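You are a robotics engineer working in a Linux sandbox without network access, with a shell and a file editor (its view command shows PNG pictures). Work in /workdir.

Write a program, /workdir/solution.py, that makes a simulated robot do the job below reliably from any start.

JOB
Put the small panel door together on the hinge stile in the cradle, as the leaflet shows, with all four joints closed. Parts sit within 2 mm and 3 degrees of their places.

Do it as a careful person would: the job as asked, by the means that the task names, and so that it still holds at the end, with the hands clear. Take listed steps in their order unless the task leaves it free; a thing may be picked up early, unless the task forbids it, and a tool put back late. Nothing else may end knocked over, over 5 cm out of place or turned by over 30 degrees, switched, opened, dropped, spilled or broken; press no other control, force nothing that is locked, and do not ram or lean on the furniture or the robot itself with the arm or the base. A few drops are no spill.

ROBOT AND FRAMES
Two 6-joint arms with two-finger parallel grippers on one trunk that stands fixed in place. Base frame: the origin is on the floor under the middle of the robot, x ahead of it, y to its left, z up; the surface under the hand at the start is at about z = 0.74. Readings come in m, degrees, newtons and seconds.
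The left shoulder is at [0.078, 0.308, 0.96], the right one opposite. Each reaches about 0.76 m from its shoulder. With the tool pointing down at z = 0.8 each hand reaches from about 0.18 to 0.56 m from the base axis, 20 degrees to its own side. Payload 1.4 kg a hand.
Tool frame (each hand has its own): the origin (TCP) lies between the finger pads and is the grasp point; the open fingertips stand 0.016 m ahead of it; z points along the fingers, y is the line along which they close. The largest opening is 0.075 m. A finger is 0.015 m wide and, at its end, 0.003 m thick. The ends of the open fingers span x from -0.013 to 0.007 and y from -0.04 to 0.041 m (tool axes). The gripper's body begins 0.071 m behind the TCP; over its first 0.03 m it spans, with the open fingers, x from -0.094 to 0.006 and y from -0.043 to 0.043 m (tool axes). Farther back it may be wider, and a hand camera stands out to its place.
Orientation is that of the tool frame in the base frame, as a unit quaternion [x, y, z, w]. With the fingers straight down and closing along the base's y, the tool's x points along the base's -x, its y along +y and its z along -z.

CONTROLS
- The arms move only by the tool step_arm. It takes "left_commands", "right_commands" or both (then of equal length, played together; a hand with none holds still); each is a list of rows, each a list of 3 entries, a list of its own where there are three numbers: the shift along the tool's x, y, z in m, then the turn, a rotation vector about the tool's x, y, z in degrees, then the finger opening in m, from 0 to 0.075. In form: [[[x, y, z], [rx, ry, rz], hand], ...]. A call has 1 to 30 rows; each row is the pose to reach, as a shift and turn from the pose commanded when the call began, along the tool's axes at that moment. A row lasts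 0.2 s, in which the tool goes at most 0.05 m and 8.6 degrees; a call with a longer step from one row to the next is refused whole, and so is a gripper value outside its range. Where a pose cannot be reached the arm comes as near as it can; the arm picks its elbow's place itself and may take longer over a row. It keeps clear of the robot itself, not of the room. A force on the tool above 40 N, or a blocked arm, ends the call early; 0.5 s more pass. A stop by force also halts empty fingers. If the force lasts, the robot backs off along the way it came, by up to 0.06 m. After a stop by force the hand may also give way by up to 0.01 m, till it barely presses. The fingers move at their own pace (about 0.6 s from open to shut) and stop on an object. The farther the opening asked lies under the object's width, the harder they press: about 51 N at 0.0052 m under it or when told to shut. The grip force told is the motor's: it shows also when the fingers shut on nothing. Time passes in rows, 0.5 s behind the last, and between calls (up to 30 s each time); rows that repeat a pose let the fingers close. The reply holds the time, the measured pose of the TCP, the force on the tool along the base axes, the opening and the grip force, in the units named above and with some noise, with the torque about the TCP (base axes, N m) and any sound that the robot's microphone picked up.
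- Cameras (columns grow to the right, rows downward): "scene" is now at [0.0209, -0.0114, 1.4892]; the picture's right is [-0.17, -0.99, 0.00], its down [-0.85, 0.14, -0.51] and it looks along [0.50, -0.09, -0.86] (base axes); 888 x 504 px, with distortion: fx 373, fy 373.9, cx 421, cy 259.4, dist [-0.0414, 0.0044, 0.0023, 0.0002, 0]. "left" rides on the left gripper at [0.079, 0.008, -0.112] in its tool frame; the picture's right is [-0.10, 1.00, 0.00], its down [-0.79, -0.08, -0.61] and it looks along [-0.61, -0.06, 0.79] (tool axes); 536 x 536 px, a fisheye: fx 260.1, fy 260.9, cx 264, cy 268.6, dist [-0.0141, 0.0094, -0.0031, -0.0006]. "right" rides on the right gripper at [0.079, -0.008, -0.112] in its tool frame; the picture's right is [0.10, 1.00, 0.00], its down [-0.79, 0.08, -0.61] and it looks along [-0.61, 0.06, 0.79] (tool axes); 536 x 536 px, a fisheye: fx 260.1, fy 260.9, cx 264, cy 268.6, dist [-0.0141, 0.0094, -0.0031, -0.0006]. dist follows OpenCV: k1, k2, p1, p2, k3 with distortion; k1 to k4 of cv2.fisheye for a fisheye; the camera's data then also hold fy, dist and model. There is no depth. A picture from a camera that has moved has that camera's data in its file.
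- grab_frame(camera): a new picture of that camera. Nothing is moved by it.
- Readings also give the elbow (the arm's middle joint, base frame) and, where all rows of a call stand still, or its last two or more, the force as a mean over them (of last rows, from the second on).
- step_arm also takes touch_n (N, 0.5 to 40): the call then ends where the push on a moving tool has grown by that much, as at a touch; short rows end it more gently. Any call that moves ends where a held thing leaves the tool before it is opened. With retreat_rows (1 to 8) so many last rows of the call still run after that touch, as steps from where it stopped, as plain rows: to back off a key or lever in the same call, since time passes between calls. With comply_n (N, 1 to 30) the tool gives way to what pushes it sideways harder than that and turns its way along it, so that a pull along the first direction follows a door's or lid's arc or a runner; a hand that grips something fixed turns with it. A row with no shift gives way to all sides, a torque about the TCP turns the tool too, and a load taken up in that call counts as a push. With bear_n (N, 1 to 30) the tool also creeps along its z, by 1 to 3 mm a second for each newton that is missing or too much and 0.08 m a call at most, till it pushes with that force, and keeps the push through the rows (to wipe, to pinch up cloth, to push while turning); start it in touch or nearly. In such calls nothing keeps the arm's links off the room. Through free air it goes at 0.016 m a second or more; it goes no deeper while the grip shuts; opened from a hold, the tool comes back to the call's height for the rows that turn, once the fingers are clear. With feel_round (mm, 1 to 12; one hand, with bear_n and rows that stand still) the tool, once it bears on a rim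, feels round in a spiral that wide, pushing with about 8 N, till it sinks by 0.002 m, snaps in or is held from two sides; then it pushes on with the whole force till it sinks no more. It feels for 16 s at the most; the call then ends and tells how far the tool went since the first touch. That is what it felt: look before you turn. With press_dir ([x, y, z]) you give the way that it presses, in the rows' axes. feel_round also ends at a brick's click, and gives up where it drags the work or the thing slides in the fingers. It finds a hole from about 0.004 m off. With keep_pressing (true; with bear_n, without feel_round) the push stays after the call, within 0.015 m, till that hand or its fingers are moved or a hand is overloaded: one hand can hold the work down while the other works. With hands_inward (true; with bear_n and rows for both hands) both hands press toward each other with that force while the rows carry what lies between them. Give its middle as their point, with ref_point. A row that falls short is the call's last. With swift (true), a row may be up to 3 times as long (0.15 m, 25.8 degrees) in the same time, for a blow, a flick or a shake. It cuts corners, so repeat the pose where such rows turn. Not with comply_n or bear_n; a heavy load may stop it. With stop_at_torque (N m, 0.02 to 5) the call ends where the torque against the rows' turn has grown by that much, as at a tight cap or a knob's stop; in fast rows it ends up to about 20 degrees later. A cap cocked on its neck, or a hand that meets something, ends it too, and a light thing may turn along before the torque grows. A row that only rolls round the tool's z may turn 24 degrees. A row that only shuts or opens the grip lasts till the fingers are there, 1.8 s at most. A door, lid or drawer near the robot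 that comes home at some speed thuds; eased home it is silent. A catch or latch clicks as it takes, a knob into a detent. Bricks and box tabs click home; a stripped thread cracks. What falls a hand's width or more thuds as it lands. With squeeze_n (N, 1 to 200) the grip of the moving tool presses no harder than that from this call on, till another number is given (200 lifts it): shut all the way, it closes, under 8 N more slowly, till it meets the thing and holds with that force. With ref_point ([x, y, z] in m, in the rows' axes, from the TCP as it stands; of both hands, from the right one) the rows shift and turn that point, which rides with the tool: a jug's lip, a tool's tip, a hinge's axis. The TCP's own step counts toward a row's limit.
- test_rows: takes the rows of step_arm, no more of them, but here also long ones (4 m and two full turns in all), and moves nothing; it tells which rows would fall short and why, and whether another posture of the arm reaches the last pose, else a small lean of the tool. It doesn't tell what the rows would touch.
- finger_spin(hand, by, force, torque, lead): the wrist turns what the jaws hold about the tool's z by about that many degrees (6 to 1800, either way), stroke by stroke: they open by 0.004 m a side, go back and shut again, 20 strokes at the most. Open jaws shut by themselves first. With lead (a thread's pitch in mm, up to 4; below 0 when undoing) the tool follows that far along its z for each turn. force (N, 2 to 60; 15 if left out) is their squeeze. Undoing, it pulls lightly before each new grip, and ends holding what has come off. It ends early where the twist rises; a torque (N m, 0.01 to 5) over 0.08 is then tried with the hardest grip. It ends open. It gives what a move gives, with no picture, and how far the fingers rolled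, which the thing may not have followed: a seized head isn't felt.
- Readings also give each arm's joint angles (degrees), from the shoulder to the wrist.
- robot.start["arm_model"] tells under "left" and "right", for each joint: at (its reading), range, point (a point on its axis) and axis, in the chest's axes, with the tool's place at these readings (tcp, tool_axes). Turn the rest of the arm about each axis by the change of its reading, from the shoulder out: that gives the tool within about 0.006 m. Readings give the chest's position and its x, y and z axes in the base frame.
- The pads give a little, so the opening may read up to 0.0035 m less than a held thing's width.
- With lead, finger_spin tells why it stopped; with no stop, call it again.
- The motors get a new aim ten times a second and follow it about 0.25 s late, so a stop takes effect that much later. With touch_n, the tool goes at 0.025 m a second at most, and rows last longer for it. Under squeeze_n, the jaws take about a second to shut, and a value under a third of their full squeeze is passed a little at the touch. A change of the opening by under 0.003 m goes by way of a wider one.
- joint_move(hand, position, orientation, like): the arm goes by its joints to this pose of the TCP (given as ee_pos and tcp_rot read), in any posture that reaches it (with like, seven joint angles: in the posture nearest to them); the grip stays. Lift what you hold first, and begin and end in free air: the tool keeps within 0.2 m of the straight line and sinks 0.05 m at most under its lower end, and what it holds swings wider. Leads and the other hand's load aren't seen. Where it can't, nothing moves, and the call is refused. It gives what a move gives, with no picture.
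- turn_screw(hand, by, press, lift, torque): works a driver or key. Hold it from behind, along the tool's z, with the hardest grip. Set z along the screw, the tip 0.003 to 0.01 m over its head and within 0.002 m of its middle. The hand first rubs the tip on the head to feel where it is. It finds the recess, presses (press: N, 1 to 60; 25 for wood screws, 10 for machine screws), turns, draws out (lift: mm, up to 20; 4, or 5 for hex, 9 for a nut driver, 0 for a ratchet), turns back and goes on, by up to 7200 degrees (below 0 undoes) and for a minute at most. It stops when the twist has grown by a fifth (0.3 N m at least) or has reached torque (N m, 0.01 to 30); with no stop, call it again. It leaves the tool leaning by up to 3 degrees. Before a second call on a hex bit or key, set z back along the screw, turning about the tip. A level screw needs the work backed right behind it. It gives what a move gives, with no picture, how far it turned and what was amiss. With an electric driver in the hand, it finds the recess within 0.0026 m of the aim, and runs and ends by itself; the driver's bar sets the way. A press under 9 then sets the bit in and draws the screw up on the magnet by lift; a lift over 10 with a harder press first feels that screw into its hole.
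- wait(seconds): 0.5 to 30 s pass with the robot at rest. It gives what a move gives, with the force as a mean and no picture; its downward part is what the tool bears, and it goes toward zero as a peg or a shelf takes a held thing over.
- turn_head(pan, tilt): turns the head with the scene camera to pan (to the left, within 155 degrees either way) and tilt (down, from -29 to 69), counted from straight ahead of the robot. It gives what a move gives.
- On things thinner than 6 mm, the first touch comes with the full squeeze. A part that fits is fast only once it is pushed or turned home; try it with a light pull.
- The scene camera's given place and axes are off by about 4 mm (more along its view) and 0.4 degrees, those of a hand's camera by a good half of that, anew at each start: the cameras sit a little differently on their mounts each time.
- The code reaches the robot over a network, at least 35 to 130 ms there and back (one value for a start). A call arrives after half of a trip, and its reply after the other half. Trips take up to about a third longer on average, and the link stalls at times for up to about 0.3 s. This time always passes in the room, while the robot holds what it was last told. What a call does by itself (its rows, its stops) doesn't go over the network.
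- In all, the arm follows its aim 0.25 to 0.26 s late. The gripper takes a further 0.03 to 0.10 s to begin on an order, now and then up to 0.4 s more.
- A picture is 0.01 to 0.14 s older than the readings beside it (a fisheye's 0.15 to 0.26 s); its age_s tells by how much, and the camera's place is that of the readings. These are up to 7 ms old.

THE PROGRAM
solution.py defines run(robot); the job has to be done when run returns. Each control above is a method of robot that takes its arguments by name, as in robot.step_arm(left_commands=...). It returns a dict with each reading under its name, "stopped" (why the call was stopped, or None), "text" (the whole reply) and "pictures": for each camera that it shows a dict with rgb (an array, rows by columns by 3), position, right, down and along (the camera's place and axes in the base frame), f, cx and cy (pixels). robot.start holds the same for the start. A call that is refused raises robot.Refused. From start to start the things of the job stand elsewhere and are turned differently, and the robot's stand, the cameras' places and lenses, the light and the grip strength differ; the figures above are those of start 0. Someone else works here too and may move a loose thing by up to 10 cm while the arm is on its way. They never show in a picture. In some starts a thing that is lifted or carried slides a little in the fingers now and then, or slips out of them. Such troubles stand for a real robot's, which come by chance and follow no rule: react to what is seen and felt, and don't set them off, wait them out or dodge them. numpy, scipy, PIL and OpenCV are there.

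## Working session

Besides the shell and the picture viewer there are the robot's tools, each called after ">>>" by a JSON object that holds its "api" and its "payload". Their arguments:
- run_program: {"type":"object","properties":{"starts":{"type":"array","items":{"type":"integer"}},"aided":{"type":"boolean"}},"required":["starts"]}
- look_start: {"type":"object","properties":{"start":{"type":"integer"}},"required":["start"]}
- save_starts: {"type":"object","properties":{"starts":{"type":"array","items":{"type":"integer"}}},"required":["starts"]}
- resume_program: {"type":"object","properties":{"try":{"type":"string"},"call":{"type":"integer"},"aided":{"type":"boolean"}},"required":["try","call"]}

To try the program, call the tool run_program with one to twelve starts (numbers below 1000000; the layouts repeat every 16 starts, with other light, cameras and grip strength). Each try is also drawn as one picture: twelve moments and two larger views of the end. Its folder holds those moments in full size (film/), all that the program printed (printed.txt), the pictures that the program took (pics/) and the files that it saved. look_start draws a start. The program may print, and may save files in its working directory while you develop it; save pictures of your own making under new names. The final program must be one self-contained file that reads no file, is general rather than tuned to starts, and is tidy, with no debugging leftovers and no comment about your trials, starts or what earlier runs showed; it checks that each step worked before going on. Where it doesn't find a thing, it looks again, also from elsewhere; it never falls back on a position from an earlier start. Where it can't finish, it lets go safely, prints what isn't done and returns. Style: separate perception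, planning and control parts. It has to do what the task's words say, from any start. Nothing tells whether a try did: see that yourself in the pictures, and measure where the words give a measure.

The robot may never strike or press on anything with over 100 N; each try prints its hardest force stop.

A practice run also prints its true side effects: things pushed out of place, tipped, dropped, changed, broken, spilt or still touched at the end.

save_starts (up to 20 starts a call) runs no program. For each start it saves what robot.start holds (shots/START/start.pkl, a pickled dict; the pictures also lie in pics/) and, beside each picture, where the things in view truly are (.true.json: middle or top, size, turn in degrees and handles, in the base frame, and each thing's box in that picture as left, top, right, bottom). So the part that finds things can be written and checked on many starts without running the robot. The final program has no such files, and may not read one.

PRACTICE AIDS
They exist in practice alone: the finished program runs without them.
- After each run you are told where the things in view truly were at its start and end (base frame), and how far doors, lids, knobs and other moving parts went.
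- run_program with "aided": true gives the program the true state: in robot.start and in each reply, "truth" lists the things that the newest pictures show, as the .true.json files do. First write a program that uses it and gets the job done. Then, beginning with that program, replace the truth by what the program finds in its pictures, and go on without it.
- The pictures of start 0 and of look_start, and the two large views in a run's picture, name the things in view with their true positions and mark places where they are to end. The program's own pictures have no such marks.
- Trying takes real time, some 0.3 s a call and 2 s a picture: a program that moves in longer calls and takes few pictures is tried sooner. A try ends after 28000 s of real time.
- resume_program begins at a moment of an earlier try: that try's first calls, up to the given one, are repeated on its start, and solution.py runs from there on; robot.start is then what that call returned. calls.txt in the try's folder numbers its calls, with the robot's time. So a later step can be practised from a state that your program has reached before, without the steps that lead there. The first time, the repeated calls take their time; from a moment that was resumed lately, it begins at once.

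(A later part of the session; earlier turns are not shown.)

```bash
cd /workdir/dev && cat p9_job.py p8_control.py
```

```text
# ======================================================================================================
# The job
# ======================================================================================================

class Job:
    """Decides what to do next from what is seen, until the door is together."""

    HEAD_POSES = [(0, 56), (25, 52), (-25, 52), (0, 66), (0, 42)]
    ROUNDS, SETBACKS = 80, 25
    CLOSED, SURE = 1.3 * MM, 3.0

    def __init__(self, robot):
        self.robot, self.arms = robot, {side: Arm(robot, side) for side in SIDES}
        self.sight = Sight(robot, self.arms)
        self.hands, self.head, self.retries = Hands(self.arms, self.sight), None, 0
        self.failures = Trouble, robot.Refused, ValueError  # A fit or a plan with nothing to go on ends in a ValueError.
        globals()['JOB'] = self  #D

    def survey(self):
        """Finds all things, from the head if it can, else with the hands' cameras."""
        sight, free = self.sight, [arm for arm in self.arms.values() if not arm.load]
        for arm in free:
            self.hands.park(arm)
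        for head in self.HEAD_POSES:
            if head != self.head:
                self.robot.turn_head(pan=head[0], tilt=head[1])
                self.head = head
            sight.take_stock([sight.overview()])
            if not sight.missing():
                return
        if sight.named('cradle') and len(free) == 2:
            for spot in itertools.product((0.62, 0.4), (0, 0.25, -0.25), [TABLE_Z]):
                area = spot + np.array(list(itertools.product((-0.1, 0.1), (-0.1, 0.1), [0])))
                with contextlib.suppress(Trouble):
                    sight.take_stock(self.hands.peek(free, area, lambda eyes: 4 * directions(eyes - spot)[:, 2], (0.25, 0.35), room=0.08).views)
                if not sight.missing():
                    return
        raise Trouble(f'cannot find the {" and the ".join(sight.missing())}')

    def calibrate(self, arm):
        """Looks at the cradle from three sides to learn how the arm differs from its readings."""
        cradle, s = self.sight.named('cradle'), SIDES[arm.side]
        for direction in ([-1, 0.5 * s, 2.5], [-0.3, 1.2 * s, 1], [-1, -0.1 * s, 0.6]):
            self.hands.peek([arm], cradle.corners, lambda eyes: 4 * directions(eyes - cradle.T[:3, 3]) @ unit(direction), (0.2, 0.33))

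    def find_anew(self, part):
        """Looks at the spot from two sides and finds the part's pose afresh."""
        middle, views = part.T[:3, 3], [self.sight.scene]
        for side in (1, -1):
            slant = unit(UP + 0.8 * side * unit(np.cross(UP, part.T[:3, part.shape.bounds[1].argmax()]) + 1e-3 * EX))
            fit = self.hands.peek(self.arms.values(), part.corners, lambda eyes: 4 * directions(eyes - middle) @ slant, (0.17, 0.26), room=0.03)
            views = fit.views + views
        found = self.sight.discover(part.name, views, (middle, 0.12))
        if found is None:
            raise Trouble(f'the {part.name} was lost from sight')
        found.doubtful = False
        return found

    def find_groove(self, part):
        """Looks at a part's narrow faces until it is clear which is grooved. Returns whether it lies as it was thought to."""
        for face in (1, -1) * (part.shape in GROOVE_AXES):
            normal, middle = face * part.groove_frame[:3, 0], apply(part.groove_frame, 0.0235 * face * EX)
            if normal[2] > -0.5 and abs(part.groove) < self.SURE:
                targets = apply(part.groove_frame, [(0.0235 * face, 0, z) for z in np.linspace(-0.05, 0.05, 9)])
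                fit = self.hands.peek(self.arms.values(), targets, lambda eyes: 0.9 * (eyes - middle) @ normal / ((eyes - middle) ** 2).sum(1),
                                      (0.11, 0.2), [part])
                if not self.sight.confirms(part, fit):
                    return False
        return True

    def inspect(self, part):
        """Looks closely at a loose part until its stance and its grooved side are clear."""
        try:
            if part.doubtful or not self.find_groove(part):
                part = self.find_anew(part)
                self.find_groove(part)
        except Trouble:
            self.sight.forget(part.name)
            raise
        part.face_groove()
        if part.shape is not PANEL: note('groove', part.name, round(part.groove, 1), 'true', true_groove(self, part))  #D

    def next_task(self):
        """The parts that may go in next, their seats, and the later parts that are in the door too early, topmost first."""
        cradle, task, above = self.sight.named('cradle').T, ([], [], {}), {}
        for shape, ends in ((STILE, (0,)), (PANEL, (0,)), (RAIL, (-1, 1))):
            loose, seats, entered = [body for body in self.sight.bodies + self.sight.loads() if body.shape is shape], [], {}
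            for seat in (Seat.in_door(shape, cradle, end) for end in ends):
                part = next((part for part in loose if part in self.sight.bodies and seat.holds(part.T, seat.top - 8 * MM)), None)
                if part:
                    loose.remove(part)
                    entered[part] = seat
                else:
                    seats.append(seat)
            proud = [part for part, seat in entered.items() if shape is not STILE and not seat.holds(part.T)]
            if proud and not above and not self.sight.loads():
                task = proud[:1], [entered[proud[0]].rest_of_way(proud[0].T)], {}
            elif seats:
                task = loose, seats, above
            above = {**above, **entered}
        return task

    def calibrations(self):
        for arm in self.arms.values():
            arm.calibration.correct()
        return {side: arm.calibration for side, arm in self.arms.items()}

    def planner(self, part, seats):
        holder = next(((arm.side, Grip(inv(arm.load.T), arm.girth, 0)) for arm in self.arms.values() if arm.load), None)
        return Planner(self.calibrations(), self.sight.bench, self.sight.besides(part), part, seats, holder, self.hands.mishaps)

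    def close_joints(self):
        """Measures how high each end of the plain stile stands over its place, and presses it home where it is proud."""
        stile, cradle = self.sight.named('stile'), self.sight.named('cradle')
        seat, middle = Seat.in_door(STILE, cradle.T), apply(cradle.T, 0.06 * UP)
        targets, front = apply(cradle.T, list(itertools.product((-0.14, 0.14), [-0.01], (-0.02, 0.15)))), unit(0.35 * UP - cradle.T[:3, 1])
        for force in (8, 12, 16, 20, 0):
            stile.cov = spread([8, 4, 12], [4, 7, 3], cradle.T) if stile.doubtful else spread([1.5, 1.5, 3], 1.2)
            fit = self.hands.peek(self.arms.values(), targets, lambda eyes: 5 * directions(eyes - middle) @ front, (0.18, 0.26), [stile])
            heights = seat.offsets(stile.T)[:, 2]
            note('JOINTS', heights / MM, fit.support(stile), tru(self.hands, stile))  #D
            stile.doubtful = not self.sight.confirms(stile, fit)
            if stile.doubtful or not seat.holds(stile.T, seat.top - 8 * MM):
                raise Trouble('the stile is not seen in its place on top of the door')
            if heights.max() < self.CLOSED:
                return
            if force:
                spot = apply(stile.T @ inv(seat.nearest(stile.T)) @ seat.home, [0.09 * (2 * heights.argmax() - 1), 0, 0.0225])
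                self.hands.press(*pressing(self.calibrations(), self.sight.bench, self.sight.bodies, spot), force)
        raise Trouble(f'a joint is still open by {heights.max() / MM:.1f} mm')

    def put_down(self, part, rise=RISE):
        steps = self.planner(part, []).put_down(rise)
        if not steps:
            raise Trouble(f'there is no place to put the {part.name} down')
        self.hands.follow(part, steps)

    def advance(self):
        """Brings one part to its place, or a step nearer to it. Returns whether the door is together."""
        self.survey()
        for arm in reversed(self.arms.values()):
            if len(arm.calibration.postures) < 2 and not self.sight.loads():
                self.calibrate(arm)
        for part in self.sight.bodies + [arm.load for arm in self.arms.values() if arm.load]:
            part.face_groove()
        held = next(iter(self.sight.loads()), None)
        parts, seats, in_the_way = self.next_task()
        if parts and not held and not seats[0].entered:
            for part in parts:
                self.inspect(part)
            parts, seats, in_the_way = self.next_task()
        if not parts and not held:
            self.close_joints()
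            return True
        if held:
            self.retries += 1
            wanted = self.retries % 3 and not in_the_way and any(part.name == held.name for part in parts)
            steps = wanted and self.planner(held, seats).plan().steps
            note('HOLDING', held.name, bool(steps))  #D
            self.hands.follow(held, steps) if steps else self.put_down(held)
            return False
        self.retries = 0
        for part, seat in in_the_way.items():
            note('TAKING OUT', part.name)  #D
            self.put_down(part, seat.top + 5 * MM)
            return False
        parts = [part for part in parts if not lies_under(part, self.sight.besides(part))] or parts
        plans = [(self.planner(part, seats).plan(), part) for part in parts]
        plans = [(plan, part) for plan, part in plans if plan.steps]
        if not plans:
            parts[0].doubtful = True
            raise Trouble(f'found no way to bring the {parts[0].name} to its place')
        plan, part = min(plans, key=lambda option: option[0].merit)
        note('PLAN', part.name, say(plan, part, self.sight.named('cradle').T))  #D
        self.hands.follow(part, plan.steps)
        checkpoint(self, f'done{_calls()}')  #D
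        return False

    def recover(self):
        """Gets the hands clear after a step went wrong."""
        for arm in sorted(self.arms.values(), key=lambda arm: bool(arm.load)):
            arm.synchronise()
            with contextlib.suppress(*self.failures):
                self.hands.withdraw(arm)
                if arm.load:
                    self.hands.look_over(arm)

    def attempt(self):
        """Works on until the door is together or too much has gone wrong. Returns whether it is together."""
        setbacks = 0
        for _ in range(self.ROUNDS):
            try:
                if self.advance():
                    return True
            except self.failures as trouble:
                note('TROUBLE', trouble)  #D
                print(f'Setback: {trouble}.')
                self.recover()
                setbacks += 1
                if setbacks > 7: return False  #D
                if setbacks > self.SETBACKS:
                    break
        return False

    def retire(self):
        """Leaves whatever is still in a hand on the bench, and takes the hands away."""
        for load in self.sight.loads():
            try:
                self.put_down(load)
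            except self.failures:
                self.recover()
        for arm in self.arms.values():
            with contextlib.suppress(*self.failures):
                if arm.load:
                    self.hands.set_down_here(arm)
                self.hands.park(arm)

    def left_undone(self):
        if not self.sight.named('cradle'):
            return 'the cradle was not found, so nothing is fitted'
        seats = [Seat.in_door(shape, self.sight.named('cradle').T, end) for shape, end in ((RAIL, -1), (RAIL, 1), (PANEL, 0), (STILE, 0))]
        loose = [name for name in ('rail 1', 'rail 2', 'panel', 'stile')
                 if not (part := self.sight.named(name)) or not any(seat.holds(part.T) for seat in seats)]
        return f'not in place: {", ".join(loose)}' if loose else 'the joints were not seen to be closed'

    def work(self):
        for arm in self.arms.values():
            arm.synchronise()
            with contextlib.suppress(*self.failures):
                arm.play([PARKED])
        done = self.attempt()
        self.retire()
        print('The door is together and its joints are closed.' if done else f'The door is not finished; {self.left_undone()}.')


def run(robot):
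    Job(robot).work()
# ======================================================================================================
# Control: moving the arms
# ======================================================================================================

class Arm:
    """Drives one arm by its joint angles and keeps track of what it was told and what it holds."""

    TREMOR = np.array([0.42, 1.1, -0.9, 0.65, 0.55, 0.55]) * DEG

    def __init__(self, robot, side):
        self.robot, self.side, self.calibration = robot, side, Calibration(side)
        self.grip, self.load, self.girth, self.bias = OPEN, None, 0, np.zeros(6)
        self._note(robot.start)
        self.aim = self.q

    def _note(self, reply):
        T = pose(Rotation.from_quat(reply[self.side + '_tcp_rot']).as_matrix(), reply[self.side + '_ee_pos'])
        q = joints(self.side, T)
        read = np.delete(reply[self.side + '_joint angles'], 2) * DEG
        self.q = q if np.abs(q - read).max() < 0.5 * DEG else read
        self.width = reply[self.side + '_grip_width']
        self.force = np.array(reply[self.side + '_ft_force'])  #D

    @property
    def tool(self):
        return self.calibration.tool(self.q)

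    @property
    def margin(self):
        """The room to keep from things on the way, which shrinks as the arm is calibrated."""
        return 0.02 + 0.035 / (1 + len(self.calibration.postures)) ** 2

    @property
    def held(self):
        return self.load.at(self.tool @ self.load.T)

    def links(self):
        centres, radii = arm_balls(self.side, (self.q + self.calibration.bend(self.q))[None])
        return apply(self.calibration.base, centres[0]), radii

    def synchronise(self):
        """Commands the present pose outright, so that later steps count from a known one."""
        self.aim, self.bias = np.clip(self.q, Q_LOW + DEG, Q_HIGH - DEG), np.zeros(6)
        T = forward(self.side, self.aim)
        try:
            self._note(self.robot.joint_move(hand=self.side, position=T[:3, 3].tolist(),
                                             orientation=Rotation.from_matrix(T[:3, :3]).as_quat().tolist()))
        except self.robot.Refused:
            pass

    def play(self, postures, **options):
        """Passes through the postures, one row each unless a step is too long for that."""
        rows, last = [], self.aim
        for q in postures:
            q = np.clip(q, Q_LOW + 0.3 * DEG, Q_HIGH - 0.3 * DEG)
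            q[2] = max(q[2], FOREARM_SET + 4 * DEG)
            for count in itertools.count(1):
                steps = np.linspace(last, q, count + 1)
                tools = forward(self.side, steps)
                moves = np.array([apart(a, b) for a, b in zip(tools, tools[1:])])
                if (moves.max(0) <= [0.04, 8 * DEG]).all() and np.abs(q - last).max() / count < 12 * DEG:
                    break
            rows += list(steps[1:])
            last = q
        for first in range(0, len(rows), 30):
            back, batch = inv(forward(self.side, self.aim)), rows[first:first + 30]
            commands = [[D[:3, 3].tolist(), (rotvec(D) / DEG).tolist(), self.grip] for D in back @ forward(self.side, batch)]
            reply = self.robot.step_arm(**{self.side + '_commands': commands}, **options)
            self._note(reply)
            self.aim = self.q if reply['stopped'] else batch[-1]
            if self.load and self.width < 0.35 * self.girth:
                name, self.load = self.load.name, None
                raise Trouble(f'the {name} has slipped out of the {self.side} hand')
            if reply['stopped']:
                raise Trouble(f'the {self.side} arm was stopped: {reply["stopped"]}')
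            if 'out of reach' in reply['text']:
                raise Trouble(f'the {self.side} arm fell short')

    def tremble(self, way, fading=10, lead=0):
        """Follows the readings in way with a tremor, which frees the joints of their friction and then fades."""
        rows = np.array(list(way) + [way[-1]] * (fading + 1)) + self.bias + lead
        size = np.concatenate([np.full(len(way), 0.9), np.linspace(1, 0.35, fading), [0]])
        self.play(rows + np.outer(size * (-1) ** (np.arange(len(rows)) // 2), self.TREMOR))

    def settle(self, way, tolerance=1.2 * MM, tries=2):
        """Follows the readings in way through free air and comes to rest at the last, learning the joints' sag."""
        for _ in range(tries):
            self.tremble(way)
            error = way[-1] - self.q
            shift, turn = apart(forward(self.side, way[-1]), forward(self.side, self.q))
            if shift > 4 * MM: note('  settle', error / DEG * 10, f'{shift / MM:.1f}mm {turn / DEG:.2f}', 'bias', self.bias / DEG * 10)  #D
            if shift > 18 * MM or turn > 4 * DEG:
                raise Trouble(f'the {self.side} arm is held back')
            self.bias = np.clip(self.bias + np.where(np.abs(error) > 0.3 * DEG, 0.8, 0.5) * error, -2.2 * DEG, 2.2 * DEG)
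            if shift + 0.08 * turn < tolerance:
                break
            way = way[-1:]

    def line(self, T, step=6 * MM):
        """Readings along the straight way from the present true pose to T."""
        start = self.tool
        shift, turn = apart(T, start)
        count = max(1, int(np.ceil(max(shift / step, turn / (step / 0.15)))))
        q = self.calibration.joints(np.array([blend(start, T, (i + 1) / count) for i in range(count)]))
        if not (self.calibration.slack(q) > -2).all():
            raise Trouble(f'the {self.side} arm cannot reach')
        return list(q)

    def glide(self, T, **options):
        """Goes straight through free air to the true pose T."""
        self.settle(self.line(T), **options)

    def effort(self, force, point, q=None):
        """The lead of the command over the joints, now or at q, at which the tool exerts a force at a point."""
        return jacobian(self.side, self.q if q is None else q, point)[:3].T @ force / STIFFNESS

    def set_grip(self, opening, **options):
        self.grip = float(np.clip(opening, 0, OPEN))
        self.play([self.aim] * 3, **options)
```

```bash
cd /workdir/dev && cat p7_plan.py; cat panstat.py
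```

```text
# ======================================================================================================
# Planning: clearance and paths
# ======================================================================================================

def part_balls(shape):
    """Balls along the rim of each of a part's flat blocks."""
    centres, radii = [], []
    for lo, hi in shape.blocks:
        r = (hi[1] - lo[1]) / 2
        xs, zs = (np.linspace(lo[k] + r, hi[k] - r, 2 + int((hi[k] - lo[k] - 2 * r) / (18 * MM))) for k in (0, 2))
        rim = [(x, 0, z) for x, z in itertools.product(xs, zs) if x in xs[[0, -1]] or z in zs[[0, -1]]]
        centres += rim
        radii += [r] * len(rim)
    return np.array(centres), np.array(radii)


def gaps(centres, radii, other_centres, other_radii):
    """Least gap between each of a stack of ball sets and one other set."""
    squared = (centres ** 2).sum(-1)[..., None] + (other_centres ** 2).sum(-1) - 2 * centres @ other_centres.T
    return (np.sqrt(np.maximum(squared, 0)) - radii[:, None] - other_radii).min((-1, -2))


class Space:
    """The room that one arm has, with a given finger opening and load, among bodies and the other arm."""

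    TIP_LEEWAY = 6 * MM
    TRUNK = Body('trunk', Shape([box(70, 70, (850, 1600)), box((-200, 165), 458, (785, 868)),
                                 box((0, 130), (235, 365), (850, 960)), box((0, 130), (-365, -235), (850, 960))]), np.eye(4))

    def __init__(self, calibration, bench, bodies, width, load=None, other=None):
        self.calibration, self.bench, self.bodies = calibration, bench, list(bodies)
        self.other, self.load = other, load
        self.centres, self.radii = hand_balls(width)
        self.tips = np.flatnonzero((self.centres[:, 2] > 0))
        if load is not None:
            centres, radii = part_balls(load.shape)
            self.centres, self.radii = np.vstack([self.centres, apply(load.T, centres)]), np.concatenate([self.radii, radii])

    def balls(self, q):
        calibration = self.calibration
        links, radii = arm_balls(calibration.side, q + calibration.bend(q))
        centres = np.concatenate([place(calibration.tool(q), self.centres), apply(calibration.base, links)], 1)
        return centres.astype(np.float32), np.concatenate([self.radii, radii]).astype(np.float32)

    def clearance(self, q):
        """Least gap to anything for each of a stack of postures."""
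        return np.concatenate([np.zeros(0)] + [self._clearance(q[i:i + 300]) for i in range(0, len(q), 300)])

    def _clearance(self, q):
        centres, radii = self.balls(q)
        height = self.bench.distance(centres) - radii
        height[:, self.tips] += self.TIP_LEEWAY
        gap = height.min(1)
        own = len(self.radii)
        gap = np.minimum(gap, (np.linalg.norm(centres[:, :own] - centres[:, own, None], axis=-1) - radii[:own] - radii[own]).min(1))
        for body in self.bodies + [self.TRUNK]:
            balls = np.r_[:own, own + 4:len(radii)] if body is self.TRUNK else slice(None)
            gap = np.minimum(gap, (body.distance(centres[:, balls]) - radii[balls]).min(1))
        return gap if self.other is None else np.minimum(gap, gaps(centres, radii, *self.other) - 14 * MM)

    def rate(self, poses):
        """Joint angles, joint slack in degrees and clearance for each of a stack of tool poses."""
        q = self.calibration.joints(poses)
        room, gap = self.calibration.slack(q), np.full(len(q), -1.0)
        gap[room > 0] = self.clearance(q[room > 0])
        return q, room, gap

    def way_out(self, q, margin):
        """Postures, from q on, along the straight line that best leads into the open; a part in a seat goes up."""
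        tool, first = self.calibration.tool(q), self.clearance(q[None])[0]
        back, reaches = -tool[:3, 2], np.arange(0, 0.17 if self.load else 0.11, 0.005)
        ways = [UP] if self.load and first < 0 else [back, unit(UP + back + 1e-3 * EX), UP, unit(UP - EX)]
        best = -np.inf, q[None]
        for direction in ways if first < margin else []:
            way, room, gap = self.rate(np.array([shifted(tool, reach * direction) for reach in reaches]))
            way[0], gap[0], room[0] = q, first, 1
            count = np.cumprod((room > 0) & ((gap > first - 2 * MM) | (len(ways) == 1))).sum()
            gap = np.minimum(gap[:count], margin)
            best = max(best, (gap.sum() + gap.max() * (len(reaches) - count), way[:gap.argmax() + 1]), key=lambda option: option[0])
        return best[1]

    def path(self, start, goal, margin):
        """Postures to pass on a clear way: straight out of a tight start, through the open, and straight into a tight goal."""
        out, back = self.way_out(start, margin), self.way_out(goal, margin)[::-1]
        crossing = (self._crossing(out[-1], back[0], margin, self._safety)
                    or self._crossing(out[-1], back[0], margin - 0.01, self.clearance))
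        if not crossing:
            raise Trouble(f'there is no clear way for the {self.calibration.side} arm')
        return [*out[1::2], out[-1], *crossing, *back[1:-1:2], goal]

    def _safety(self, q):
        """The clearance, which for a loaded hand also counts how far the load is from leaving the bench."""
        if not self.load:
            return self.clearance(q)
        return np.minimum(self.clearance(q), self.bench.inside((self.calibration.tool(q) @ self.load.T)[:, :3, 3]) - 0.03)

    def _crossing(self, start, goal, margin, clearance):
        """Postures to pass on a clear way, if one is found; close to its ends the way may be as tight as they are."""
        ends = np.array([start, goal])
        tight, spots = clearance(ends) - 2 * MM, self.calibration.tool(ends)
        weights = np.array([1, 1, 0.7, 0.5, 0.4, 0.25])

        def clear(a, b):
            q = np.linspace(a, b, 2 + int(np.abs((b - a) * weights).sum() / (2.5 * DEG)))
            tools = self.calibration.tool(q)
            away = np.linalg.norm(tools[:, None, :3] - spots[:, :3], axis=-2) @ [0.05, 0.05, 0.05, 1]
            return (clearance(q) >= np.minimum(margin, (tight + 0.25 * away).min(1))).all()

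        if clear(start, goal):
            return [goal]
        trees = [[(start, None)], [(goal, None)]]
        for attempt in range(1000):
            grown, met = trees[attempt % 2], trees[1 - attempt % 2]
            if attempt % 6 < 4:
                T = self.calibration.tool(grown[RANDOM.integers(len(grown))][0])
                aim = self.calibration.joints(nudged(T, RANDOM.normal([-.04, 0, .07, 0, 0, 0], [.06, .06, .06, .25, .25, .25])))
            else:
                aim = RANDOM.uniform(np.array([-60, -30, 50, -70, 20, -110]) * DEG, np.array([70, 50, 160, 80, 160, 110]) * DEG)
            if self.calibration.slack(aim) < 2:
                continue
            near = min(grown, key=lambda node: np.linalg.norm((node[0] - aim) * weights))
            aim = near[0] + (aim - near[0]) * min(1, 30 * DEG / np.linalg.norm((aim - near[0]) * weights))
            if not clear(near[0], aim):
                continue
            grown.append((aim, near))
            far = min(met, key=lambda node: np.linalg.norm((node[0] - aim) * weights))
            if clear(aim, far[0]):
                way = self._trace(grown[-1])[::-1] + self._trace(far)
                return self._shorten(way[::-1] if attempt % 2 else way, clear)
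        return []

    @staticmethod
    def _trace(node):
        way = []
        while node is not None:
            way.append(node[0])
            node = node[1]
        return way

    @staticmethod
    def _shorten(way, clear):
        kept, i = [], 0
        while i < len(way) - 1:
            i = next(j for j in range(len(way) - 1, i, -1) if j == i + 1 or clear(way[i], way[j]))
            kept.append(way[i])
        return kept


def viewpoint(space, current, targets, hiders, merit, margin, distance=(0.13, 0.3)):
    """The merit and the posture for the best look at the target points; merit rates a stack of camera positions."""
    calibration, count, middle = space.calibration, 6000, targets.mean(0)
    sight = RANDOM.normal(size=(count, 3))
    sight[:, 2] = -np.abs(sight[:, 2]) + 0.1
    sight /= np.linalg.norm(sight, axis=1, keepdims=True)
    eyes = middle - sight * RANDOM.uniform(distance[0], distance[1] + 0.15, (count, 1))
    down = np.cross(sight, np.cross(UP + 0.8 * EX + 0.7 * RANDOM.normal(size=(count, 3)), sight))
    down /= np.linalg.norm(down, axis=1, keepdims=True)
    askew = Rotation.from_rotvec(RANDOM.uniform([-0.65, -0.35, 0], [-0.25, 0.35, 0], (count, 3))).as_matrix()
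    cameras = np.tile(np.eye(4), (count, 1, 1))
    cameras[:, :3, :3], cameras[:, :3, 3] = np.stack([np.cross(down, sight), down, sight], -1) @ askew, eyes
    q, room, gap = space.rate(cameras @ inv(calibration.mount))
    local = (targets - eyes[:, None]) @ cameras[:, :3, :3]
    local /= np.linalg.norm(local, axis=-1, keepdims=True)
    framed = (local[..., 2] > np.cos(53 * DEG)) & (local[..., 1] < -0.14 + 0.35 * np.maximum(np.abs(local[..., 0]) - 0.35, 0))
    score = (merit(eyes) + 4 * framed.mean(1) + 0.03 * np.minimum(room, 15) - 0.25 * np.abs(q - current).sum(1) / np.pi
             - 8 * np.maximum(np.linalg.norm(eyes - middle, axis=1) - distance[1], 0))
    order = [i for i in np.argsort(-np.nan_to_num(score, nan=-99)) if room[i] > 5 and gap[i] > margin][:250]
    hidden = [np.any([body.hides(eyes[i], targets) for body in hiders], 0).mean() for i in order]
    return max(((score[i] - 6 * share, q[i]) for i, share in zip(order, hidden)), key=lambda found: found[0], default=(-np.inf, None))


import glob,re,numpy as np,sys,os
num=lambda s:np.array(s.split(),float)
rows=[]
for d in sorted(glob.glob('/workdir/runs/0[2-9]*_start*')):
    if not os.path.exists(d+'/notes.txt') or int(d.split('/')[-1][:3])<int(sys.argv[1]): continue
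    on=False;E=[];S=[];ag=0;w=None;tilt=None
    for l in open(d+'/notes.txt'):
        if 'PLAN' in l or 'TROUBLE' in l:
            if on and E: break
            on='PLAN panel' in l and 'fit' in l
            if on: tilt=re.search(r'fit (.) \S+ z\[(.*?)\]',l);tilt=tilt[1]+tilt[2].split()[-1]
        if not on: continue
        if 'watcher' in l: w=num(re.search(r'\[([^\]]*)\] own',l[7:])[1])
        if 'AGAIN' in l: ag+=1
        if 'feet' in l and 'est-true' in l: E.append(num(re.search(r'est-true \[(.*?)\]',l)[1]))
        if w is not None and 'confirms panel' in l: S.append(float(l.split()[3]))
    if E and w is not None:
        E=np.array(E);rows.append((int(d.split('start')[1])%16,f"{d.split('/')[-1].replace('_start',':')} {tilt} el{np.degrees(np.arctan2(w[2],abs(w[1]))):.0f} s{np.median(S):.2f} n{len(E)} dev{np.abs(E-np.median(E,0)).max():.0f} ag{ag}"))
for k in range(16): print(k,' | '.join(r for i,r in rows if i==k))
```

```bash
cd /workdir/dev && sed -n 1,290p p7z_steps.py
```

```text
# ======================================================================================================
# Planning: how to hold a part and bring it to its place
# ======================================================================================================

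Grip = collections.namedtuple('Grip', 'T width opening askew', defaults=[None])
Approach = collections.namedtuple('Approach', 'poses widths rise merit')
Touch = collections.namedtuple('Touch', 'action width tools drawbacks obeyed lead', defaults=[1])
Plan = collections.namedtuple('Plan', 'merit steps')
NO_PLAN = Plan(-np.inf, [])
RISE = 0.032


class Grips:
    """All ways to hold a shape by two opposite faces: the tool's pose in the shape's frame, the width and the firmness."""

    PAD = np.array([(x, 0, z) for x in (-6, 0, 5) for z in (14, 10, 6, 2, -2, -6)]) * MM
    TIP = np.array([(-8, 0, 16), (7, 0, 16)]) * MM

    def __init__(self, shape):
        half, e, columns = shape.blocks[0, 1], np.eye(3), []
        centres, radii = hand_balls(OPEN)
        solid = centres[:, 2] < -0.07
        for axis in np.flatnonzero(half < 0.03):
            a, b = (axis + 1) % 3, (axis + 2) % 3
            ticks = [np.linspace(-1, 1, 5 if half[k] < 0.03 else 7 if half[k] < 0.06 else 13) * (half[k] - min(8 * MM, 0.4 * half[k])) for k in (a, b)]
            spots = np.array([pose(None, u * e[a] + v * e[b]) for u, v in itertools.product(*ticks)])
            turns = np.array([frame((0, 0, 0), np.cos(turn) * e[a] + np.sin(turn) * e[b], flip * e[axis])
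                              for turn, flip in itertools.product(np.arange(0, 360, 7.5) * DEG, (1, -1))])
            stack = backed((spots[:, None] @ turns).reshape(-1, 4, 4), 8 * MM)
            covered = (np.abs(place(stack, self.PAD)) < half).all(-1).mean(1)
            room = (Body('part', shape, np.eye(4)).distance(place(stack, centres[solid])) - radii[solid]).min(1)
            keep = (covered > 0.45) & (room > 9 * MM)
            kinds = axis * len(turns) + np.tile(np.arange(len(turns)), len(spots))
            firmness = covered - 1 - 4 * np.linalg.norm(stack[:, :3, 3], axis=1)
            shallow = (np.abs(place(stack, self.TIP)) < half - 2.5 * MM).all((1, 2))
            columns.append([v[keep] for v in (stack, np.full(len(stack), 2 * half[axis]), firmness, kinds, shallow)])
        self.poses, self.widths, self.firmness, self.kinds, self.shallow = map(np.concatenate, zip(*columns))

    def including(self, grip):
        """A copy with one more grip at its end."""
        more = copy.copy(self)
        for name, value in dict(poses=grip.T, widths=grip.width, firmness=0, kinds=-1, shallow=False).items():
            setattr(more, name, np.concatenate([getattr(self, name), [value]]))
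        return more

    def shortlist(self, merit, reaches=1):
        """The best usable grip for each direction of the hand and each of so many reaches along the part."""
        order = np.argsort(-merit)[:np.isfinite(merit).sum()]
        kinds = 3 * self.kinds + (reaches > 1) * np.sign(np.round(self.poses[:, :3, 3].sum(1) / 0.12))
        return order[np.unique(kinds[order], return_index=True)[1]]


def backed(poses, distance):
    """Tool poses drawn back along their own z."""
    return poses @ pose(None, -distance * UP)


def raised(poses, height):
    return pose(None, height * UP) @ poses


def touching(spot, y, roll, tilt):
    """The tool's pose with its fingertips on a level face at the spot, tilted about y and rolled by so many degrees."""
    T = backed(frame(spot, -UP, y) @ pose(rot(EY * tilt * DEG) @ rot(UP * roll * DEG)), 0.016)
    return raised(T, spot[2] - apply(T, np.array(list(itertools.product((-8, 7), (-3, 3), (16,)))) * MM)[:, 2].min())


def pressing(calibrations, bench, bodies, spot):
    """The side and the tool pose with which the spot is best pressed from above."""
    options = []
    for side, calibration in calibrations.items():
        across = np.cross(UP, spot - [0.06, 0.3 * SIDES[side], 0])
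        tools = np.array([touching(spot, across, roll, tilt) for roll in (0, -45, 45) for tilt in range(0, -71, -7)])
        _, room, gap = Space(calibration, bench, bodies, 0).rate(np.concatenate([raised(tools, 0.008), raised(tools, 0.03)]))
        room, gap = room.reshape(2, -1).min(0), gap.reshape(2, -1).min(0)
        merit = np.where((room > 2) & (gap > 3 * MM), np.minimum(room, 10) / 40 - tools[:, 2, 2], -np.inf)
        options.append((merit.max(), side, tools[merit.argmax()]))
    merit, side, T = max(options, key=lambda option: option[0])
    if not np.isfinite(merit):
        raise Trouble('no hand reaches the spot to press on')
    return side, T


def over_bench(bench, tools):
    """Whether the fingertips are off the bench and the camera looks over it, for each of a stack of tool poses."""
    camera, tips = place(tools, np.array([CAMERA_BALLS[-1, :3], 0.015 * UP])).swapaxes(0, 1)
    return (camera[:, 2] > TABLE_Z + 0.018) & (bench.distance(tips) > 0)


def ease(calibration, bench, bodies, tools, widths, rise=RISE):
    """How easily an arm takes or leaves a part with the tool at each of the poses: merit, at best 0, and finger opening."""
    shape = tools.shape[:-2]
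    tools, widths = tools.reshape(-1, 4, 4), np.broadcast_to(widths, shape).ravel()
    merit, opening = np.full(len(tools), -np.inf), np.zeros(len(tools))
    index = np.flatnonzero(over_bench(bench, tools))
    index = index[calibration.room(raised(tools[index], rise)) > 1]
    tools = tools[index]
    q = calibration.joints(np.stack([tools, raised(tools, rise), backed(tools, 0.02), backed(tools, 0.04)], 1))
    room = calibration.slack(q).min(1)
    for width in np.unique(widths):
        rows = np.flatnonzero((room > 1) & (widths[index] == width))
        shut = Space(calibration, bench, bodies, width).clearance(q[rows, 0])
        rows, shut = rows[shut > 2 * MM], shut[shut > 2 * MM]
        for spare in (14 * MM, 9 * MM, 5.5 * MM):
            gap = np.minimum(shut, Space(calibration, bench, bodies, width + 2 * spare).clearance(q[rows].reshape(-1, 6)).reshape(-1, 4).min(1))
            value = np.sqrt(np.minimum(room[rows] / 12, 1)) + 2 * np.sqrt(np.clip(np.minimum(gap, spare) / (11 * MM), 0, 1)) - 3
            better = (gap > 2 * MM) & (value > merit[index[rows]])
            merit[index[rows[better]]], opening[index[rows[better]]] = value[better], width + 2 * spare
            rows, shut = rows[gap < np.minimum(shut, 9 * MM)], shut[gap < np.minimum(shut, 9 * MM)]
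    return merit.reshape(shape), opening.reshape(shape)


def in_sight(tools, mount, points):
    """For each of a stack of tool poses, the share of the points that its camera sees past the fingers."""
    cameras = tools @ mount
    local = directions((points - cameras[:, None, :3, 3]) @ cameras[:, :3, :3])
    return ((local[..., 2] > np.cos(54 * DEG)) & (local[..., 1] < -0.12 + 0.6 * np.maximum(np.abs(local[..., 0]) - 0.2, 0))).mean(1)


class Seat:
    """Where a part is to be set down: its pose, the two feet that lead the way, and their heights in mm on the way down.

    short lists the heights at which it may be let go; below the height guided, it cannot fall out any more.
    """

    def __init__(self, home, axes, feet, heights, flips=(), short=(0,), snug=True):
        self.home, self.axes, self.feet, self.heights = home, axes[:3, :3], apply(axes, feet), np.array(heights) * MM
        self.goals = [home] + [home @ pose(rot(axis * np.pi)) for axis in flips]
        self.short, self.snug, self.top, self.entered = short, snug, self.heights.max(), False
        self.guided = 1.3 * max(short) + 9 * MM

    @classmethod
    def in_door(cls, shape, cradle, end=0):
        home = cradle @ HOMES[shape][end > 0]
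        if shape is RAIL:
            return cls(home, cradle, [(end * 0.1175, 0, -0.022)] * 2, [(28, 28), (17, 17), (9, 9), (0, 0)], [EX])
        if shape is PANEL:
            return cls(home, cradle, [(-0.1, 0, -0.007), (0.1, 0, -0.007)],
                       [(145, 145), (131, 131), (122, 126), (112, 120), (108, 110), (60, 60), (13, 13), (0, 0)], [EX, EY, UP], (0, 0.012, 0.025, 0.04, 0.055))
        return cls(home, cradle, [(-0.1175, 0, 0.11), (0.1175, 0, 0.11)], [(29, 29), (26, 31), (17, 25), (17, 17), (9, 9), (0, 0)], [UP])

    @classmethod
    def at_rest(cls, shape, T):
        """On the bench, or in a slot of the panel rest if the part is above the bench there."""
        floor = (shape.corners @ T[2, :3]).min()
        if T[2, 3] + floor < TABLE_Z + 2 * MM:
            return cls(T, pose(None, T[:3, 3]), [floor * UP] * 2, [(20, 20), (0, 0)], snug=False)
        depth = 22 if shape is PANEL else 12
        return cls(T, T, [(-0.06, 0, floor), (0.06, 0, floor)], [(depth + 7, depth + 7), (depth - 5, depth + 2), (depth - 6, depth - 6), (0, 0)])

    def rest_of_way(self, T):
        """This seat for a part at T that is on its way in already."""
        rest, now = copy.copy(self), self.offsets(T)[:, 2]
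        rest.heights = np.vstack([now, self.heights[(self.heights < now - 2 * MM).all(1) | ~self.heights.any(1)]])
        rest.goals, rest.top, rest.entered = [self.nearest(T)], now.max(), True
        rest.short = [short for short in self.short if short < max(now.min() - 0.01, MM)]
        return rest

    def nearest(self, T):
        return min(self.goals, key=lambda goal: apart(goal, T)[1])

    def offsets(self, T):
        """Where each foot of a part at T is from its place, along the seat's axes."""
        return (apply(T @ inv(self.nearest(T)), self.feet) - self.feet) @ self.axes

    def pose(self, goal, offsets):
        """The part's pose at which its feet have these offsets."""
        moves, span = np.asarray(offsets) @ self.axes.T, self.feet[1] - self.feet[0]
        turn = np.cross(span, moves[1] - moves[0]) / max(span @ span, 1e-6)
        return shifted(turned(goal, turn, self.feet.mean(0)), moves.mean(0))

    def holds(self, T, height=3.5 * MM):
        """Whether a part at T is in this seat and no higher than that."""
        offsets = self.offsets(T)
        return apart(self.nearest(T), T)[1] < 8 * DEG and np.abs(offsets[:, :2]).max() < 6 * MM and offsets[:, 2].max() < height


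class Planner:
    """Chooses arm, grip and steps in between that bring one part from where it is to one of the fittings."""

    GRIPS = {shape: Grips(shape) for shape in (RAIL, PANEL, STILE)}
    DETOUR, SCOOPS = 0.8, np.array([17, 30, 42]) * DEG

    def __init__(self, calibrations, bench, bodies, part, seats, holder=None, mishaps=()):
        """holder is the side and the grip, if the part is in a hand already; mishaps are sides and tool poses that failed."""
        self.calibrations, self.bench, self.bodies, self.part = calibrations, bench, bodies, part
        self.holder, self.mishaps = holder, mishaps
        self.grips = self.GRIPS[part.shape] if holder is None else self.GRIPS[part.shape].including(holder[1])
        self.flat = part.shape is PANEL and abs(part.T[2, 1]) > 0.7 and holder is None
        self.rise = 0 if any(seat.entered for seat in seats) else RISE
        self.approaches = [Approach(self.grips.poses, self.grips.widths, 0, np.zeros(len(self.grips.poses)))]
        self.approaches += [self._scoop(angle) for angle in self.SCOOPS if self.flat]
        self.fits = {side: self._fits(side, seats) for side in calibrations}

    def _scoop(self, angle):
        """No hand gets level with a lying panel, so the fingers come tipped down by an angle; the panel swings into line on lifting."""
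        tips = np.array([turned(np.eye(4), way * angle * EX, 4 * MM * UP) for way in (-1, 1)])
        poses = self.grips.poses @ tips[1 * (self.grips.poses[:, :3, 1] @ self.part.T[2, :3] > 0)]
        width = (24 * np.tan(angle) + 6 / np.cos(angle)) * MM
        centres, radii = hand_balls(width + 11 * MM)
        clear = (self.part.at(np.eye(4)).distance(place(poses, centres)) - radii).min(1) > MM
        depth = (self.part.shape.bounds[1] - np.abs(poses[:, :3, 3]))[:, ::2].min(1)
        merit = -1.5 * angle ** 2 - 40 * np.maximum(0.012 - depth, 0)
        return Approach(poses, np.full(len(poses), width), 0.2 * np.sin(angle) - 0.02, np.where(clear, merit, -np.inf))

    def _ease(self, side, T, chosen=slice(None), rise=RISE, approach=None):
        """Merit and opening for the chosen grips, with the part at T or at each of a stack of poses."""
        poses, widths, extra, merit = approach or self.approaches[0]
        tools = T[..., None, :, :] @ poses[chosen]
        easy, opening = ease(self.calibrations[side], self.bench, self.bodies, tools, widths[chosen], rise + extra)
        return easy + merit[chosen] - self.distrust(side, tools), opening

    def _taking(self, side, T, chosen=slice(None)):
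        """For each approach, the merits and openings for taking the part with the chosen grips."""
        return np.stack([self._ease(side, T, chosen, self.rise, approach) for approach in self.approaches], 1)

    def distrust(self, side, tools):
        """A penalty for each of a stack of tool poses, which grows with the mishaps at poses like it."""
        count = sum((np.linalg.norm(tools[..., :3, 3] - T[:3, 3], axis=-1) < 0.045)
                    & ((tools[..., :3, :3] * T[:3, :3]).sum((-1, -2)) > 1 + 2 * np.cos(20 * DEG))
                    for failed, T in self.mishaps if failed == side)
        return 0.35 * count ** 2

    def _takes(self, side):
        if self.holder is None:
            return self._taking(side, self.part.T)[0].max(0)
        merit = np.full(len(self.grips.poses), -np.inf)
        merit[-1] = 0 if side == self.holder[0] else -np.inf
        return merit

    def _fits(self, side, seats):
        """For each grip, the merit of fitting the part with it and the step that does so."""
        calibration, merits, steps = self.calibrations[side], [], []
        if not seats:
            return np.full(len(self.grips.poses), -np.inf), []
        for seat in seats:
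            for goal, short in itertools.product(seat.goals, seat.short):
                merit, opening = self._ease(side, raised(goal, short), rise=seat.top + 4 * MM - short)
                seen = in_sight(goal @ self.grips.poses, calibration.mount, np.linspace(*seat.feet, 3) + 0.01 * UP)
                merits.append(merit + 0.7 * (seen - 1) + self.grips.firmness - 25 * short)
                steps.append((seat, goal, short, opening))
        return np.max(merits, 0), [('fit', side, *steps[k][:3], steps[k][3][i]) for i, k in enumerate(np.argmax(merits, 0))]

    def _grip(self, i, opening):
        return Grip(self.grips.poses[i], self.grips.widths[i], opening)

    def _take(self, side, i):
        merits, openings = self._taking(side, self.part.T, [i])[..., 0]
        k = merits.argmax()
        grip = self._grip(i, openings[k])._replace(askew=self.approaches[k].poses[i] if k else None)
        return 'take', side, grip, self.rise + self.approaches[k].rise

    def _onward(self, places):
        """For each of a stack of resting poses, the merit of taking the part from there straight to its place."""
        best = np.full(len(places), -np.inf)
        for side, (merit, _) in self.fits.items():
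            chosen = self.grips.shortlist(np.where(self.grips.shallow, merit, -np.inf), 3)
            best = np.maximum(best, (self._ease(side, places, chosen)[0] + merit[chosen]).max(1, initial=-np.inf))
        return best

    def _resting_places(self):
        """Poses at which the part can be left: on the bench, or in its slot in the panel rest."""
        shape, places = self.part.shape, []
        if shape is not PANEL:
            count = 2500
            stances = [stance(shape, roll, 90) for roll in (0, 180)] + ([stance(shape)] if shape is STILE else [stance(shape, roll, 90) for roll in (90, 270)])
            spots = RANDOM.uniform([0.28, -0.5, 0], [0.64, 0.55, 0], (count, 3))
            poses = spun(np.array(stances)[RANDOM.integers(len(stances), size=count)], RANDOM.uniform(0, 2 * np.pi, count), spots)
            inside = self.bench.inside(place(poses, shape.corners[0])).min(1)
            places += list(poses[np.minimum(self.room(poses), inside) > 0.025][:300])
        for rest in self.bodies:
            if rest.shape is PANEL_REST and shape is not RAIL:
                places += [rest.T @ pose(rot(UP * turn), SLOTS[shape] + along * EX) for turn in (0, np.pi) for along in (0, -0.03, 0.03)]
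        return np.array(places).reshape(-1, 4, 4)

    def room(self, poses, trim=0):
        """The gap between the other things and the part, trimmed all round by so much, at each of the poses."""
        centres, radii = part_balls(self.part.shape)
        points = place(poses, centres - np.clip(centres, -trim, trim)).astype(np.float32)
        return (np.min([body.distance(points) for body in self.bodies], 0) - radii).min(1)

    def worth(self, places):
        """How good each of a stack of poses, all in the part's present stance, is for going on from."""
        grips, tools = self.grips, self.part.T @ self.grips.poses
        if self.part.shape is PANEL:
            chosen = RANDOM.permutation(np.flatnonzero(np.isfinite(self.approaches[-1].merit) & grips.shallow))[:500]
        else:
            usable = (np.abs(tools[:, 2, 1]) < 0.5) & over_bench(self.bench, tools) & grips.shallow
            chosen = grips.shortlist(np.where(usable, grips.firmness, -np.inf), 3)
        taking = np.max([self._taking(side, places, chosen)[0].max((0, 2), initial=-np.inf) for side in self.calibrations], 0)
```

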